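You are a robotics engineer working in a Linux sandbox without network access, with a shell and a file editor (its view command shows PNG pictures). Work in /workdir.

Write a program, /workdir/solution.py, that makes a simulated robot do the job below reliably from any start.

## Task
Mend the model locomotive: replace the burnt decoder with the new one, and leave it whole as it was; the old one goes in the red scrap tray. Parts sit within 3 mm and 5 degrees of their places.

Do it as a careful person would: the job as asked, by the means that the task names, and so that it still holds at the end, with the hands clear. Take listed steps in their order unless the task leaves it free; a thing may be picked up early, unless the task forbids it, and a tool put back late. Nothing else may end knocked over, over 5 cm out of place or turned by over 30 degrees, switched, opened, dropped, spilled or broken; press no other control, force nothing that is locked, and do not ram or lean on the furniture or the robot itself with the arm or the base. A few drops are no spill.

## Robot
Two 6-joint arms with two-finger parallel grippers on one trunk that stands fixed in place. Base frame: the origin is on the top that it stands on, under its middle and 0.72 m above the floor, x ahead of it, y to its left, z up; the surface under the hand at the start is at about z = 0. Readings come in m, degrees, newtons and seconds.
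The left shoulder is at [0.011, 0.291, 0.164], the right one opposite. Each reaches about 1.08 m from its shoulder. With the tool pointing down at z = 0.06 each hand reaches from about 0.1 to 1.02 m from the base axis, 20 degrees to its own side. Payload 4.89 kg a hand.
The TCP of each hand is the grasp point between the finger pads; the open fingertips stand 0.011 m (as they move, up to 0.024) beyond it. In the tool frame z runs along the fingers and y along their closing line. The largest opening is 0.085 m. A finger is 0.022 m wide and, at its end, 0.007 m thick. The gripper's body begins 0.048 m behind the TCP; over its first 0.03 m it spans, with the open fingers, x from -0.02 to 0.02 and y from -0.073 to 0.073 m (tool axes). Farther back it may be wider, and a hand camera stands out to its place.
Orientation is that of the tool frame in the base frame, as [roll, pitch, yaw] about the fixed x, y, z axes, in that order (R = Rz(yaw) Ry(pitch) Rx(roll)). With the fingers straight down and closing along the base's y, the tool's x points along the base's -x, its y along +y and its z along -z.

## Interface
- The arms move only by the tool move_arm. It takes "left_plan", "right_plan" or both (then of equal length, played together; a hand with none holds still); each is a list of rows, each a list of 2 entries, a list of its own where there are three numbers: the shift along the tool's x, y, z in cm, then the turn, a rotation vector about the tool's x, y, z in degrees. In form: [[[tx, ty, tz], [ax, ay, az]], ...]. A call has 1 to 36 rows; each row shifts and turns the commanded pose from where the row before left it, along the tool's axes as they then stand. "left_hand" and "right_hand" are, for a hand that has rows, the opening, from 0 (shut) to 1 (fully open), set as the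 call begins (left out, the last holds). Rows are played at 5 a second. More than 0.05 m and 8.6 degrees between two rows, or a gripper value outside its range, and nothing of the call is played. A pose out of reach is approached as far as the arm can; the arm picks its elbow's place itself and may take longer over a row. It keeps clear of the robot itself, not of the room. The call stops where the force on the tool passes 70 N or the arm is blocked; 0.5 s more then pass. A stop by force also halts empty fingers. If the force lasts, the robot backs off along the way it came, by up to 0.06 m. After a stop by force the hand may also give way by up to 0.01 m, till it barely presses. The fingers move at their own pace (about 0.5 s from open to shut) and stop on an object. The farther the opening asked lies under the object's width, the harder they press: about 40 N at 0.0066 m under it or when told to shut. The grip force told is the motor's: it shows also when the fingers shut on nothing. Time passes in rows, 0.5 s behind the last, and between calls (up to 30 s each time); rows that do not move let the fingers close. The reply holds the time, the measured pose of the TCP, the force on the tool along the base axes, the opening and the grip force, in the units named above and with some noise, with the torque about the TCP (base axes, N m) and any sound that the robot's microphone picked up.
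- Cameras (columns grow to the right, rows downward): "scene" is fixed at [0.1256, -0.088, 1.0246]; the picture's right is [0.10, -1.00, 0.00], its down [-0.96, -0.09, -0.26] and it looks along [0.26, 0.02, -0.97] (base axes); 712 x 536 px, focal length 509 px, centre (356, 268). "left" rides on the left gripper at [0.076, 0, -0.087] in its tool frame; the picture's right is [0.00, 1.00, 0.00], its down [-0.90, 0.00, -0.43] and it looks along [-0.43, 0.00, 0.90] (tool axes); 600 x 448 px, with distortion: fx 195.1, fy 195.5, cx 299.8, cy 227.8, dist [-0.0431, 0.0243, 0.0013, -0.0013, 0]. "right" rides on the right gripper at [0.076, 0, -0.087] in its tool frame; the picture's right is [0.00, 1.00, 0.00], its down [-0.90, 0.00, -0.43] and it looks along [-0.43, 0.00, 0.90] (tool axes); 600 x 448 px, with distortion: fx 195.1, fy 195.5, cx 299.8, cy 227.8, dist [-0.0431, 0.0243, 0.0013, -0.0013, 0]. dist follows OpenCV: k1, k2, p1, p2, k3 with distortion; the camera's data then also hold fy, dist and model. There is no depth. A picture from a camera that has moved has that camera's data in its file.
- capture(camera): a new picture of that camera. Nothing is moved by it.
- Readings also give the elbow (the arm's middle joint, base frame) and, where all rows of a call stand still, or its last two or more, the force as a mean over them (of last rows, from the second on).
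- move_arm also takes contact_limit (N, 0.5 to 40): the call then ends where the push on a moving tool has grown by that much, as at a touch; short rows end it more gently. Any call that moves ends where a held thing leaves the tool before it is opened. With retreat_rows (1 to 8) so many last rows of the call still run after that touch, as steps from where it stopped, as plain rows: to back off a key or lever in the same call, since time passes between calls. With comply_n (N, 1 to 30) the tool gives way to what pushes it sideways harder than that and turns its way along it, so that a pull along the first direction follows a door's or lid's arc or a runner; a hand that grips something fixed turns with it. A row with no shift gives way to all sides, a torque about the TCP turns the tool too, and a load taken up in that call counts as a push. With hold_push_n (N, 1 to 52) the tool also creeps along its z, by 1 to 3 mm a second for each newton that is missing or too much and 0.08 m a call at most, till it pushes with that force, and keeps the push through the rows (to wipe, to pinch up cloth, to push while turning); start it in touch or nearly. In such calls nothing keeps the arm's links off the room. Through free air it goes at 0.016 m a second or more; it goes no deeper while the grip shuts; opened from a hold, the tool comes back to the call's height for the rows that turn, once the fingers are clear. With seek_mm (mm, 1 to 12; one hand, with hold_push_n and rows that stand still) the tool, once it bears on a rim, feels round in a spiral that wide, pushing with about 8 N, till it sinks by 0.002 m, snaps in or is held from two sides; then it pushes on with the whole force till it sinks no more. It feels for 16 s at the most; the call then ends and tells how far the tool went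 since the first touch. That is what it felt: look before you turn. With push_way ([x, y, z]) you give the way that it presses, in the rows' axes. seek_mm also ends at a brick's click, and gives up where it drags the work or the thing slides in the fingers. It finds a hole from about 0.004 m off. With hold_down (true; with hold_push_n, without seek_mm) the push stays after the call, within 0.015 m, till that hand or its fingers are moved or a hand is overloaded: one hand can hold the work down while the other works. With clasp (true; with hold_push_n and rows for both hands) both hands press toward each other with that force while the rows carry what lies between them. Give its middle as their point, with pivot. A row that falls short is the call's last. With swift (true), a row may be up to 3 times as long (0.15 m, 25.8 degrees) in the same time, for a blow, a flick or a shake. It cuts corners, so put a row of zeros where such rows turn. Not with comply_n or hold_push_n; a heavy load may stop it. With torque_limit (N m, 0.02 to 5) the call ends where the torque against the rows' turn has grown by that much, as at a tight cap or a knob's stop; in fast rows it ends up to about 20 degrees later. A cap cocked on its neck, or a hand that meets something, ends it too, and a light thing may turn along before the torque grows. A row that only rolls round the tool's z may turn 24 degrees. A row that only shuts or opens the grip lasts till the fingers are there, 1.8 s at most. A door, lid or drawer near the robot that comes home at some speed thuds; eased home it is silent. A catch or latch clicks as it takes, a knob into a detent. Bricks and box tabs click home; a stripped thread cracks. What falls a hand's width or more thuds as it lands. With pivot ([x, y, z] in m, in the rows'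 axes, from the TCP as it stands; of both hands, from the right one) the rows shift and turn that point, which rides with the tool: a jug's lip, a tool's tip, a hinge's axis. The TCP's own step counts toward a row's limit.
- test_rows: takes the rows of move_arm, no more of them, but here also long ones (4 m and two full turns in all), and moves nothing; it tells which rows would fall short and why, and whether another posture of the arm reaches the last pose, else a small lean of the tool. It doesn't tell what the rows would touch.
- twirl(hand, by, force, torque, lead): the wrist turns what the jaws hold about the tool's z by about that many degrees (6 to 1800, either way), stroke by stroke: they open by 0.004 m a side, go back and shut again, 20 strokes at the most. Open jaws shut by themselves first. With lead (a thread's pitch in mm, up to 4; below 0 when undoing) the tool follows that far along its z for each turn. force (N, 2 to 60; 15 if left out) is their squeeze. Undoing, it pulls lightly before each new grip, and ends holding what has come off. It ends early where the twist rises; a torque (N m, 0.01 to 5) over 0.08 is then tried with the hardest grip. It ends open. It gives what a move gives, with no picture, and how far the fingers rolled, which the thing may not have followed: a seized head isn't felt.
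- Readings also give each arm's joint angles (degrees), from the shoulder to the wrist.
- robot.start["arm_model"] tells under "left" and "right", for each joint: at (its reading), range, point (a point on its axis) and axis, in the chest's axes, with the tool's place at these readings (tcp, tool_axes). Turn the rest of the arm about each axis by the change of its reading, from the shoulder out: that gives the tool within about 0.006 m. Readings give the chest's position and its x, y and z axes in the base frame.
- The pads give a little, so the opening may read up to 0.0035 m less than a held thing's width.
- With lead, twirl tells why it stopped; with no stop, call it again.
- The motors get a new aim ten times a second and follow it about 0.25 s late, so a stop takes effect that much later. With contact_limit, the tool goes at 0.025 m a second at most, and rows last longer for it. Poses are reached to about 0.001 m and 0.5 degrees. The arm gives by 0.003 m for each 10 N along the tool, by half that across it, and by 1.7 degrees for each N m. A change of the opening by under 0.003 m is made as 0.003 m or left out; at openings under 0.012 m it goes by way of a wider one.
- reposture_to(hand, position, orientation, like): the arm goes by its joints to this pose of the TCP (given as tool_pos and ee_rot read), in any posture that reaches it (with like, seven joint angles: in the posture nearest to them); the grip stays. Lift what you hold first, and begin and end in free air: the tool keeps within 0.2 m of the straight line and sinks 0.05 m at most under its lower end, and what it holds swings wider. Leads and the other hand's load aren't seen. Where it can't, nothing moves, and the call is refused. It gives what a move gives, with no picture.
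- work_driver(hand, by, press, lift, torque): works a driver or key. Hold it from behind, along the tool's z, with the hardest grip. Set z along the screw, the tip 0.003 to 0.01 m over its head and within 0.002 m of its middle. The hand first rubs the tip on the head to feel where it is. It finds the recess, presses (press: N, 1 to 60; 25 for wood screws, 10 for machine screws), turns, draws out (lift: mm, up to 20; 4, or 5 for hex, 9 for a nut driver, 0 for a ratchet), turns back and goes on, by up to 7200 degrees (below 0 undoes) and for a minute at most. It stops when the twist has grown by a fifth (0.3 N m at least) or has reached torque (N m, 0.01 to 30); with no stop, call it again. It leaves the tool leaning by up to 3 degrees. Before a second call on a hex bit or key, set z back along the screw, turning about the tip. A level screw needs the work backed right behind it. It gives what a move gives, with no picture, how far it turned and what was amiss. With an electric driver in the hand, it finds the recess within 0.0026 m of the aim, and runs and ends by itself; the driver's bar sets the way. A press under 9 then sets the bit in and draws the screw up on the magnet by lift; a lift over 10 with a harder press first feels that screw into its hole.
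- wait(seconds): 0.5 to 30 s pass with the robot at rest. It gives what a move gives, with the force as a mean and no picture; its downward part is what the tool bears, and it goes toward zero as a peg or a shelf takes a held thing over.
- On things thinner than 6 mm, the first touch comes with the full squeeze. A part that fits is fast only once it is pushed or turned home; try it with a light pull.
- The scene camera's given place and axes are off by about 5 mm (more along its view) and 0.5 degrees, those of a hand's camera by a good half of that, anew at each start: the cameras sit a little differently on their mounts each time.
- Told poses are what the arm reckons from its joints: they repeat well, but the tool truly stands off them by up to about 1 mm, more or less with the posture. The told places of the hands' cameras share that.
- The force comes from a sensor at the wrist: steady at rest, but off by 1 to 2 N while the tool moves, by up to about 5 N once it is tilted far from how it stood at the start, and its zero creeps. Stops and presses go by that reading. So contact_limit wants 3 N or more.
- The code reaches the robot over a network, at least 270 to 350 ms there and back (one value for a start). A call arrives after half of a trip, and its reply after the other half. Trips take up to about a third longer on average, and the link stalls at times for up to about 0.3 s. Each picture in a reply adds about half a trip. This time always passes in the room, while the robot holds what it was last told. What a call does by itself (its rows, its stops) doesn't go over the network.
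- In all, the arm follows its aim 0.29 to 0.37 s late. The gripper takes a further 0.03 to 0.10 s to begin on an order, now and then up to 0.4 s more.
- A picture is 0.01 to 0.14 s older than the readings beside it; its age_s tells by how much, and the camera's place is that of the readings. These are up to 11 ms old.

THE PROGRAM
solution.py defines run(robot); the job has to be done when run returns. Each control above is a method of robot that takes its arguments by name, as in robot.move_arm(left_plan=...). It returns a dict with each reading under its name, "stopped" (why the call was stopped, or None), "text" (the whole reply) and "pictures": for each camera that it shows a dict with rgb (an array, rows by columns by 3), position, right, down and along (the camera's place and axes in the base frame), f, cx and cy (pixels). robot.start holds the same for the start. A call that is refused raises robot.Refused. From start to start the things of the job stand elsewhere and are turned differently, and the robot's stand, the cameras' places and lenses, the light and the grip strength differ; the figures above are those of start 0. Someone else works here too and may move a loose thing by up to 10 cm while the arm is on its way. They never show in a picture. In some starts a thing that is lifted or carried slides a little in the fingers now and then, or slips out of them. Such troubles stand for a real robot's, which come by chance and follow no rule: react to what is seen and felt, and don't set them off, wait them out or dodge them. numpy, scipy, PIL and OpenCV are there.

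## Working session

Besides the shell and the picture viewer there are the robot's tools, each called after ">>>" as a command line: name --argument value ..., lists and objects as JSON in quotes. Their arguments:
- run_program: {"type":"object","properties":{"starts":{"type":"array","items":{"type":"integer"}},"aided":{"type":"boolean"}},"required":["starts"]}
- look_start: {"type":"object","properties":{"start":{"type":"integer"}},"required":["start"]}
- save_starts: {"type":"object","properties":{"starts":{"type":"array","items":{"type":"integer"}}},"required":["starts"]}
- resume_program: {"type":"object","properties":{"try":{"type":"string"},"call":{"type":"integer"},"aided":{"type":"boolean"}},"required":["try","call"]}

Start 0 reads:
time_s: 0.0
left_tool_pos: [0.6162, 0.0679, 0.2701]
left_ee_rot: [180.0, 0.1, -180.0]
left_ft_force: [0.0, 0.0, 0.0]
left_moment: [0.0, 0.0, 0.0]
left_gripper_width: 0.0851
left_finger_force: 0.1
left_joint angles: [20.6, 21.4, 0.0, 75.5, 97.0, 90.0, 20.6]
left_elbow: [0.2028, 0.359, 0.5599]
right_tool_pos: [0.56, -0.4534, 0.2997]
right_ee_rot: [-180.0, -0.1, -179.8]
right_ft_force: [0.0, 0.0, 0.0]
right_moment: [0.0, 0.0, 0.0]
right_gripper_width: 0.0851
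right_finger_force: 0.1
right_joint angles: [-19.3, -0.8, 0.0, 97.8, 96.9, 90.0, -19.5]
right_elbow: [0.057, -0.4112, 0.5891]
chest position: [0.0002, -0.0, 0.1641]
chest axes: [[1.0, 0.0004, 0.0], [-0.0004, 1.0, 0.0], [0.0, 0.0, 1.0]]
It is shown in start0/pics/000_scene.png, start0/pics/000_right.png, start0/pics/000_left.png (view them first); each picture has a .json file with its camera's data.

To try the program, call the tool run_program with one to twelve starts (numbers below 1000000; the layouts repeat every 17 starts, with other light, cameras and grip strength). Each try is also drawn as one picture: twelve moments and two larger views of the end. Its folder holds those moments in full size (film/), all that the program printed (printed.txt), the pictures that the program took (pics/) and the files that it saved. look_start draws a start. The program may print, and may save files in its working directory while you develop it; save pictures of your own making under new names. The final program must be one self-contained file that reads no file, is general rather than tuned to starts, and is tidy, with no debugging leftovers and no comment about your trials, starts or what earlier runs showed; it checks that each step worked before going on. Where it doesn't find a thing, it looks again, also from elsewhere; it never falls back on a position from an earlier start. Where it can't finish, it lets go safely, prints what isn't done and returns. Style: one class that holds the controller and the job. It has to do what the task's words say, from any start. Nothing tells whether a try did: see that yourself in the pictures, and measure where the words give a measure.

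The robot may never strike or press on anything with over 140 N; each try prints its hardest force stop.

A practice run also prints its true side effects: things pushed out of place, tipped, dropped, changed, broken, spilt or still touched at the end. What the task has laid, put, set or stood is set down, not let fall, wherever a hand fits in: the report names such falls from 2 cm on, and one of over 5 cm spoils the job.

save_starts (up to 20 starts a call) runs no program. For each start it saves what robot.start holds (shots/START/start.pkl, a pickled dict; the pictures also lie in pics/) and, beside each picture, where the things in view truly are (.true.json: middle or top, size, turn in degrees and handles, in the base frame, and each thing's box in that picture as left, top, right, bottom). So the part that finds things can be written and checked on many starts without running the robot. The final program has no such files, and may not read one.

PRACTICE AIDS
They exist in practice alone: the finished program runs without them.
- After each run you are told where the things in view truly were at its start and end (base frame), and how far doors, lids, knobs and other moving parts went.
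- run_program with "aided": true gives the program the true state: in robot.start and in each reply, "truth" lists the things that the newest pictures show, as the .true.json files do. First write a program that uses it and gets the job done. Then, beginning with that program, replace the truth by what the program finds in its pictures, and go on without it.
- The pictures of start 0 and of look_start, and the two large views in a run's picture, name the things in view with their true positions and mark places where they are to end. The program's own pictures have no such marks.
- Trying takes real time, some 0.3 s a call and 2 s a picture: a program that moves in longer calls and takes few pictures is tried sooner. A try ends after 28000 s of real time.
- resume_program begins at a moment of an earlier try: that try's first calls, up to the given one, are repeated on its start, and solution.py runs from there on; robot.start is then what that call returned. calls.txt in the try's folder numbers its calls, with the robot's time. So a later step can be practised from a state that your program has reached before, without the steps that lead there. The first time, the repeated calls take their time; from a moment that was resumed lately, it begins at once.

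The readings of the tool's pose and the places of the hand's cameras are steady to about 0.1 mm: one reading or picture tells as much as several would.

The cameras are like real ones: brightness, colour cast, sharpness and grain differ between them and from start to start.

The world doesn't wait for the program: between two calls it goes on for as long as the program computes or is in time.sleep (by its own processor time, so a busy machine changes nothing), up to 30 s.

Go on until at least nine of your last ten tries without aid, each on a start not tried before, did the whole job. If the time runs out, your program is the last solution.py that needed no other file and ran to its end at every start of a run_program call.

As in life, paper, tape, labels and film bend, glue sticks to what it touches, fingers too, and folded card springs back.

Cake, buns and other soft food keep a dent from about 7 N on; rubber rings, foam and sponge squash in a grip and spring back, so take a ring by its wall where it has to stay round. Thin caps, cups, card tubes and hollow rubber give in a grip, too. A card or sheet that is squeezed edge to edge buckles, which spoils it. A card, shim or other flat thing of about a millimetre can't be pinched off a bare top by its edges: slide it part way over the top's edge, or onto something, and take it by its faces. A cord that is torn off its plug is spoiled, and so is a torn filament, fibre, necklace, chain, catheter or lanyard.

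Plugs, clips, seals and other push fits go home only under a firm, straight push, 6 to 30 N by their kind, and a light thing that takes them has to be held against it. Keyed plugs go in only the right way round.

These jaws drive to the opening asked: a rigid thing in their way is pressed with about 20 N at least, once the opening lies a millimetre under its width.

```bash
cd /workdir; ls -laR . | head -50; cat start0/pics/*.json
```

```text
.:
total 16
drwxr-xr-x  4 agent agent 4096 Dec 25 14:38 .
drwxr-xr-x 22 root  root  4096 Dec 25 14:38 ..
drwxr-xr-x  2 agent agent 4096 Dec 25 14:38 pics
drwxr-xr-x  3 agent agent 4096 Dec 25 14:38 start0

./pics:
total 8
drwxr-xr-x 2 agent agent 4096 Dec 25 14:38 .
drwxr-xr-x 4 agent agent 4096 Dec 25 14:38 ..

./start0:
total 12
drwxr-xr-x 3 agent agent 4096 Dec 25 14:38 .
drwxr-xr-x 4 agent agent 4096 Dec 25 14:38 ..
drwxr-xr-x 2 agent agent 4096 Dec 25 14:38 pics

./start0/pics:
total 1116
drwxr-xr-x 2 agent agent   4096 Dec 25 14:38 .
drwxr-xr-x 3 agent agent   4096 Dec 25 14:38 ..
-rw-r--r-- 1 agent agent    276 Jan  1  1970 000_left.json
-rw-r--r-- 1 agent agent 332924 Jan  1  1970 000_left.png
-rw-r--r-- 1 agent agent    276 Jan  1  1970 000_right.json
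-rw-r--r-- 1 agent agent 287718 Jan  1  1970 000_right.png
-rw-r--r-- 1 agent agent    197 Jan  1  1970 000_scene.json
-rw-r--r-- 1 agent agent 495284 Jan  1  1970 000_scene.png
{"position": [0.5399, 0.0686, 0.3557], "right": [-0.0009, 1.0, -0.0008], "down": [0.9022, 0.0011, 0.4311], "along": [0.4311, -0.0004, -0.9022], "f": 195.1, "cx": 299.8, "cy": 227.8, "fy": 195.5, "dist": [-0.0431, 0.0243, 0.0013, -0.0013, 0], "model": "radial", "age_s": 0.087}{"position": [0.4843, -0.4545, 0.3864], "right": [-0.0032, 1.0, -0.0011], "down": [0.9032, 0.0033, 0.4292], "along": [0.4292, 0.0005, -0.9032], "f": 195.1, "cx": 299.8, "cy": 227.8, "fy": 195.5, "dist": [-0.0431, 0.0243, 0.0013, -0.0013, 0], "model": "radial", "age_s": 0.084}{"position": [0.1256, -0.088, 1.0246], "right": [0.0961, -0.9954, 0.0], "down": [-0.9614, -0.0928, -0.259], "along": [0.2578, 0.0249, -0.9659], "f": 508.6, "cx": 356.0, "cy": 268.0, "age_s": 0.094}
```

View /workdir/start0/pics/000_scene.png

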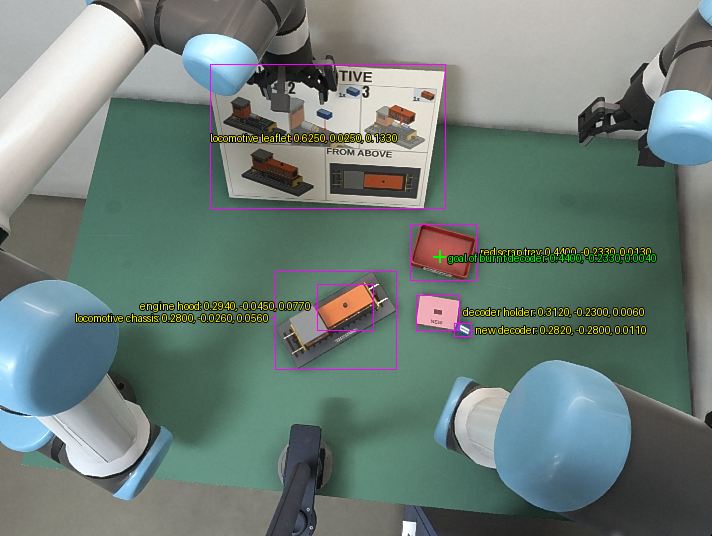

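View /workdir/start0/pics/000_left.png

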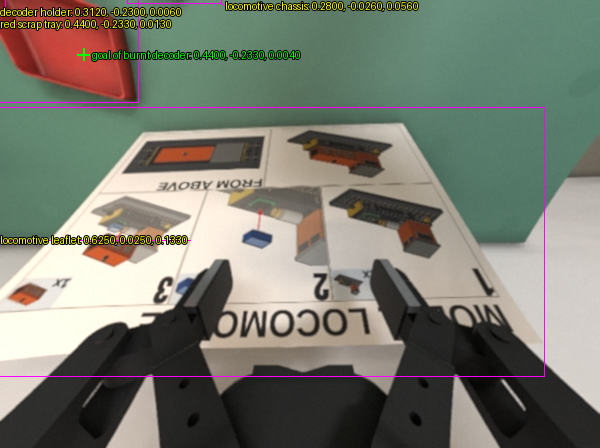

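View /workdir/start0/pics/000_right.png

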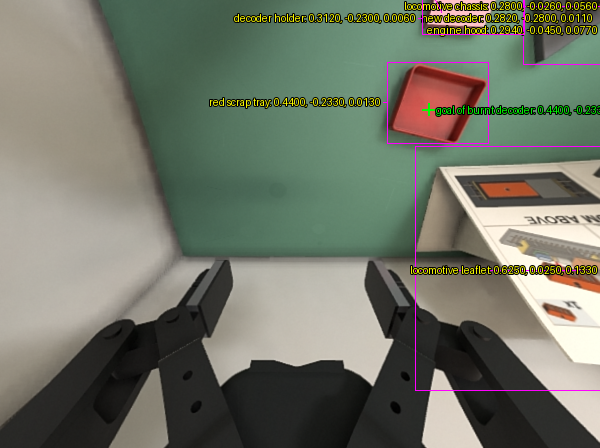

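>>> save_starts --starts '[0,1,2,3,4,5,6,7,8,9,10,11,12,13,14,15,16]'

```text
shots/0: start.pkl, pics/000_scene.true.json, pics/000_right.true.json, pics/000_left.true.json
shots/1: start.pkl, pics/000_scene.true.json, pics/000_right.true.json, pics/000_left.true.json
shots/2: start.pkl, pics/000_scene.true.json, pics/000_right.true.json, pics/000_left.true.json
shots/3: start.pkl, pics/000_scene.true.json, pics/000_right.true.json, pics/000_left.true.json
shots/4: start.pkl, pics/000_scene.true.json, pics/000_right.true.json, pics/000_left.true.json
shots/5: start.pkl, pics/000_scene.true.json, pics/000_right.true.json, pics/000_left.true.json
shots/6: start.pkl, pics/000_scene.true.json, pics/000_right.true.json, pics/000_left.true.json
shots/7: start.pkl, pics/000_scene.true.json, pics/000_right.true.json, pics/000_left.true.json
shots/8: start.pkl, pics/000_scene.true.json, pics/000_right.true.json, pics/000_left.true.json
shots/9: start.pkl, pics/000_scene.true.json, pics/000_right.true.json, pics/000_left.true.json
shots/10: start.pkl, pics/000_scene.true.json, pics/000_right.true.json, pics/000_left.true.json
shots/11: start.pkl, pics/000_scene.true.json, pics/000_right.true.json, pics/000_left.true.json
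shots/12: start.pkl, pics/000_scene.true.json, pics/000_right.true.json, pics/000_left.true.json
shots/13: start.pkl, pics/000_scene.true.json, pics/000_right.true.json, pics/000_left.true.json
shots/14: start.pkl, pics/000_scene.true.json, pics/000_right.true.json, pics/000_left.true.json
shots/15: start.pkl, pics/000_scene.true.json, pics/000_right.true.json, pics/000_left.true.json
shots/16: start.pkl, pics/000_scene.true.json, pics/000_right.true.json, pics/000_left.true.json
```

```bash
cd /workdir; ls -R shots | head -40; ls pics | head; nproc; free -g; python3 -c "import cv2, scipy, numpy; print(cv2.__version__, scipy.__version__, numpy.__version__)"; python3 --version
```

```text
shots:
0
1
10
11
12
13
14
15
16
2
3
4
5
6
7
8
9

shots/0:
pics
start.pkl

shots/0/pics:
000_left.json
000_left.png
000_left.true.json
000_right.json
000_right.png
000_right.true.json
000_scene.json
000_scene.png
000_scene.true.json

shots/1:
pics
start.pkl

shots/1/pics:
000_left.json
2
               total        used        free      shared  buff/cache   available
Mem:               3           0           3           0           0           3
Swap:              0           0           0
4.12.0 1.16.1 2.3.5
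Python 3.13.15
```

```bash
cd /workdir; cat shots/0/pics/000_scene.true.json; echo; python3 -c "
import pickle
d=pickle.load(open('shots/0/start.pkl','rb'))
for k,v in d.items():
    if k=='pictures':
        for c,p in v.items(): print(c,{a:(b if a!='rgb' else b.shape) for a,b in p.items()})
    else: print(k,v)
"
python3 -c "
from PIL import Image
ims=[Image.open(f'shots/{i}/pics/000_scene.png') for i in range(17)]
for k in range(3):
    M=Image.new('RGB',(712*3,536*2))
    for j,im in enumerate(ims[k*6:k*6+6]): M.paste(im,((j%3)*712,(j//3)*536))
    M.save(f'/tmp/m{k}.png')
"
```

```text
{"time_s": 0.0, "things": [{"name": "locomotive chassis", "centre": [0.28, -0.026, 0.056], "size": [0.23, 0.096, 0.111], "yaw": -54.0, "tilt": 0, "foot_top_z": [0.0, 0.111], "box": [275, 271, 396, 369]}, {"name": "new decoder", "centre": [0.282, -0.28, 0.011], "size": [0.03, 0.018, 0.018], "yaw": 72.0, "tilt": 23, "foot_top_z": [-0.004, 0.025], "box": [454, 323, 471, 336]}, {"name": "engine hood", "centre": [0.294, -0.045, 0.077], "size": [0.098, 0.04, 0.049], "yaw": -54.0, "tilt": 0, "foot_top_z": [0.052, 0.101], "box": [317, 284, 373, 330]}, {"name": "loco scrap", "top": [0.44, -0.233, 0.004], "size": [0.114, 0.084], "yaw": -101.0}, {"name": "locomotive leaflet", "centre": [0.625, 0.025, 0.133], "size": [0.42, 0.193, 0.265], "yaw": -88.0, "tilt": 0, "foot_top_z": [0.0, 0.265], "box": [210, 64, 445, 208]}, {"name": "red scrap tray", "centre": [0.44, -0.233, 0.013], "size": [0.12, 0.09, 0.026], "yaw": -101.0, "tilt": 0, "foot_top_z": [0.0, 0.026], "box": [410, 224, 476, 280]}, {"name": "decoder holder", "centre": [0.312, -0.23, 0.006], "size": [0.08, 0.06, 0.012], "yaw": -94.0, "tilt": 0, "foot_top_z": [0.0, 0.012], "box": [416, 295, 459, 330]}]}
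stopped None
text time_s: 0.0
left_tool_pos: [0.6162, 0.0679, 0.2701]
left_ee_rot: [180.0, 0.1, -180.0]
left_ft_force: [0.0, 0.0, 0.0]
left_moment: [0.0, 0.0, 0.0]
left_gripper_width: 0.0851
left_finger_force: 0.1
left_joint angles: [20.6, 21.4, 0.0, 75.5, 97.0, 90.0, 20.6]
left_elbow: [0.2028, 0.359, 0.5599]
right_tool_pos: [0.56, -0.4534, 0.2997]
right_ee_rot: [-180.0, -0.1, -179.8]
right_ft_force: [0.0, 0.0, 0.0]
right_moment: [0.0, 0.0, 0.0]
right_gripper_width: 0.0851
right_finger_force: 0.1
right_joint angles: [-19.3, -0.8, 0.0, 97.8, 96.9, 90.0, -19.5]
right_elbow: [0.057, -0.4112, 0.5891]
chest position: [0.0002, -0.0, 0.1641]
chest axes: [[1.0, 0.0004, 0.0], [-0.0004, 1.0, 0.0], [0.0, 0.0, 1.0]]
time_s 0.0
left_tool_pos [0.6162, 0.0679, 0.2701]
left_ee_rot [180.0, 0.1, -180.0]
left_ft_force [0.0, 0.0, 0.0]
left_moment [0.0, 0.0, 0.0]
left_gripper_width 0.0851
left_finger_force 0.1
left_joint angles [20.6, 21.4, 0.0, 75.5, 97.0, 90.0, 20.6]
left_elbow [0.2028, 0.359, 0.5599]
right_tool_pos [0.56, -0.4534, 0.2997]
right_ee_rot [-180.0, -0.1, -179.8]
right_ft_force [0.0, 0.0, 0.0]
right_moment [0.0, 0.0, 0.0]
right_gripper_width 0.0851
right_finger_force 0.1
right_joint angles [-19.3, -0.8, 0.0, 97.8, 96.9, 90.0, -19.5]
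right_elbow [0.057, -0.4112, 0.5891]
chest position [0.0002, -0.0, 0.1641]
chest axes [[1.0, 0.0004, 0.0], [-0.0004, 1.0, 0.0], [0.0, 0.0, 1.0]]
scene {'position': array([ 0.1256, -0.088 ,  1.0246]), 'right': array([ 0.0961, -0.9954,  0.    ]), 'down': array([-0.9614, -0.0928, -0.259 ]), 'along': array([ 0.2578,  0.0249, -0.9659]), 'f': 508.6, 'cx': 356.0, 'cy': 268.0, 'age_s': 0.094, 'rgb': (536, 712, 3)}
right {'position': array([ 0.4843, -0.4545,  0.3864]), 'right': array([-0.0032,  1.    , -0.0011]), 'down': array([0.9032, 0.0033, 0.4292]), 'along': array([ 4.292e-01,  5.000e-04, -9.032e-01]), 'f': 195.1, 'cx': 299.8, 'cy': 227.8, 'fy': 195.5, 'dist': array([-0.0431,  0.0243,  0.0013, -0.0013,  0.    ]), 'model': 'radial', 'age_s': 0.084, 'rgb': (448, 600, 3)}
left {'position': array([0.5399, 0.0686, 0.3557]), 'right': array([-9.e-04,  1.e+00, -8.e-04]), 'down': array([0.9022, 0.0011, 0.4311]), 'along': array([ 4.311e-01, -4.000e-04, -9.022e-01]), 'f': 195.1, 'cx': 299.8, 'cy': 227.8, 'fy': 195.5, 'dist': array([-0.0431,  0.0243,  0.0013, -0.0013,  0.    ]), 'model': 'radial', 'age_s': 0.087, 'rgb': (448, 600, 3)}
arm_model {'left': {'at': [20.61, 21.43, 0.0, 75.54, 97.02, 90.03, 20.62], 'range': [[-170.0, 170.0], [-95.0, 112.0], [0.0, 0.0], [2.0, 164.0], [-66.0, 273.0], [-170.0, 170.0], [-175.0, 175.0]], 'point': [[0.06, 0.42, 0.0], [0.0114, 0.2908, 0.0], [0.0114, 0.2908, 0.0], [0.2029, 0.3588, 0.3956], [0.5671, 0.2218, 0.3481], [0.5224, 0.103, 0.3481], [0.6161, 0.0678, 0.2482]], 'axis': [[0.0, 0.0, -1.0], [0.352, 0.936, 0.0], [0.0, 0.0, 0.0], [0.352, 0.936, 0.0], [-0.352, -0.936, 0.0], [0.936, -0.352, 0.0009], [-0.001, -0.0002, 1.0]], 'slides': [False, False, False, False, False, False, False], 'tcp': [0.6163, 0.0678, 0.1061], 'tool_axes': [[-1.0, -0.0002, -0.001],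 [-0.0002, 1.0, 0.0002], [0.001, 0.0002, -1.0]]}, 'right': {'at': [-19.34, -0.84, 0.0, 97.76, 96.86, 90.02, -19.49], 'range': [[-170.0, 170.0], [-95.0, 112.0], [0.0, 0.0], [2.0, 164.0], [-66.0, 273.0], [-170.0, 170.0], [-175.0, 175.0]], 'point': [[0.06, -0.42, 0.0], [0.1057, -0.2898, 0.0], [0.1057, -0.2898, 0.0], [0.0564, -0.4113, 0.425], [0.4236, -0.5402, 0.3778], [0.4657, -0.4204, 0.3778], [0.5599, -0.4535, 0.2777]], 'axis': [[0.0, 0.0, 1.0], [0.3312, 0.9435, 0.0], [0.0, 0.0, 0.0], [0.3312, 0.9435, 0.0], [-0.3312, -0.9435, 0.0], [-0.9435, 0.3312, 0.001], [-0.001, 0.0, -1.0]], 'slides': [False, False, False, False, False, False, False], 'tcp': [0.5598, -0.4535, 0.1356], 'tool_axes': [[-1.0, -0.0025, 0.001], [-0.0025, 1.0, 0.0], [-0.001, 0.0, -1.0]]}}
```

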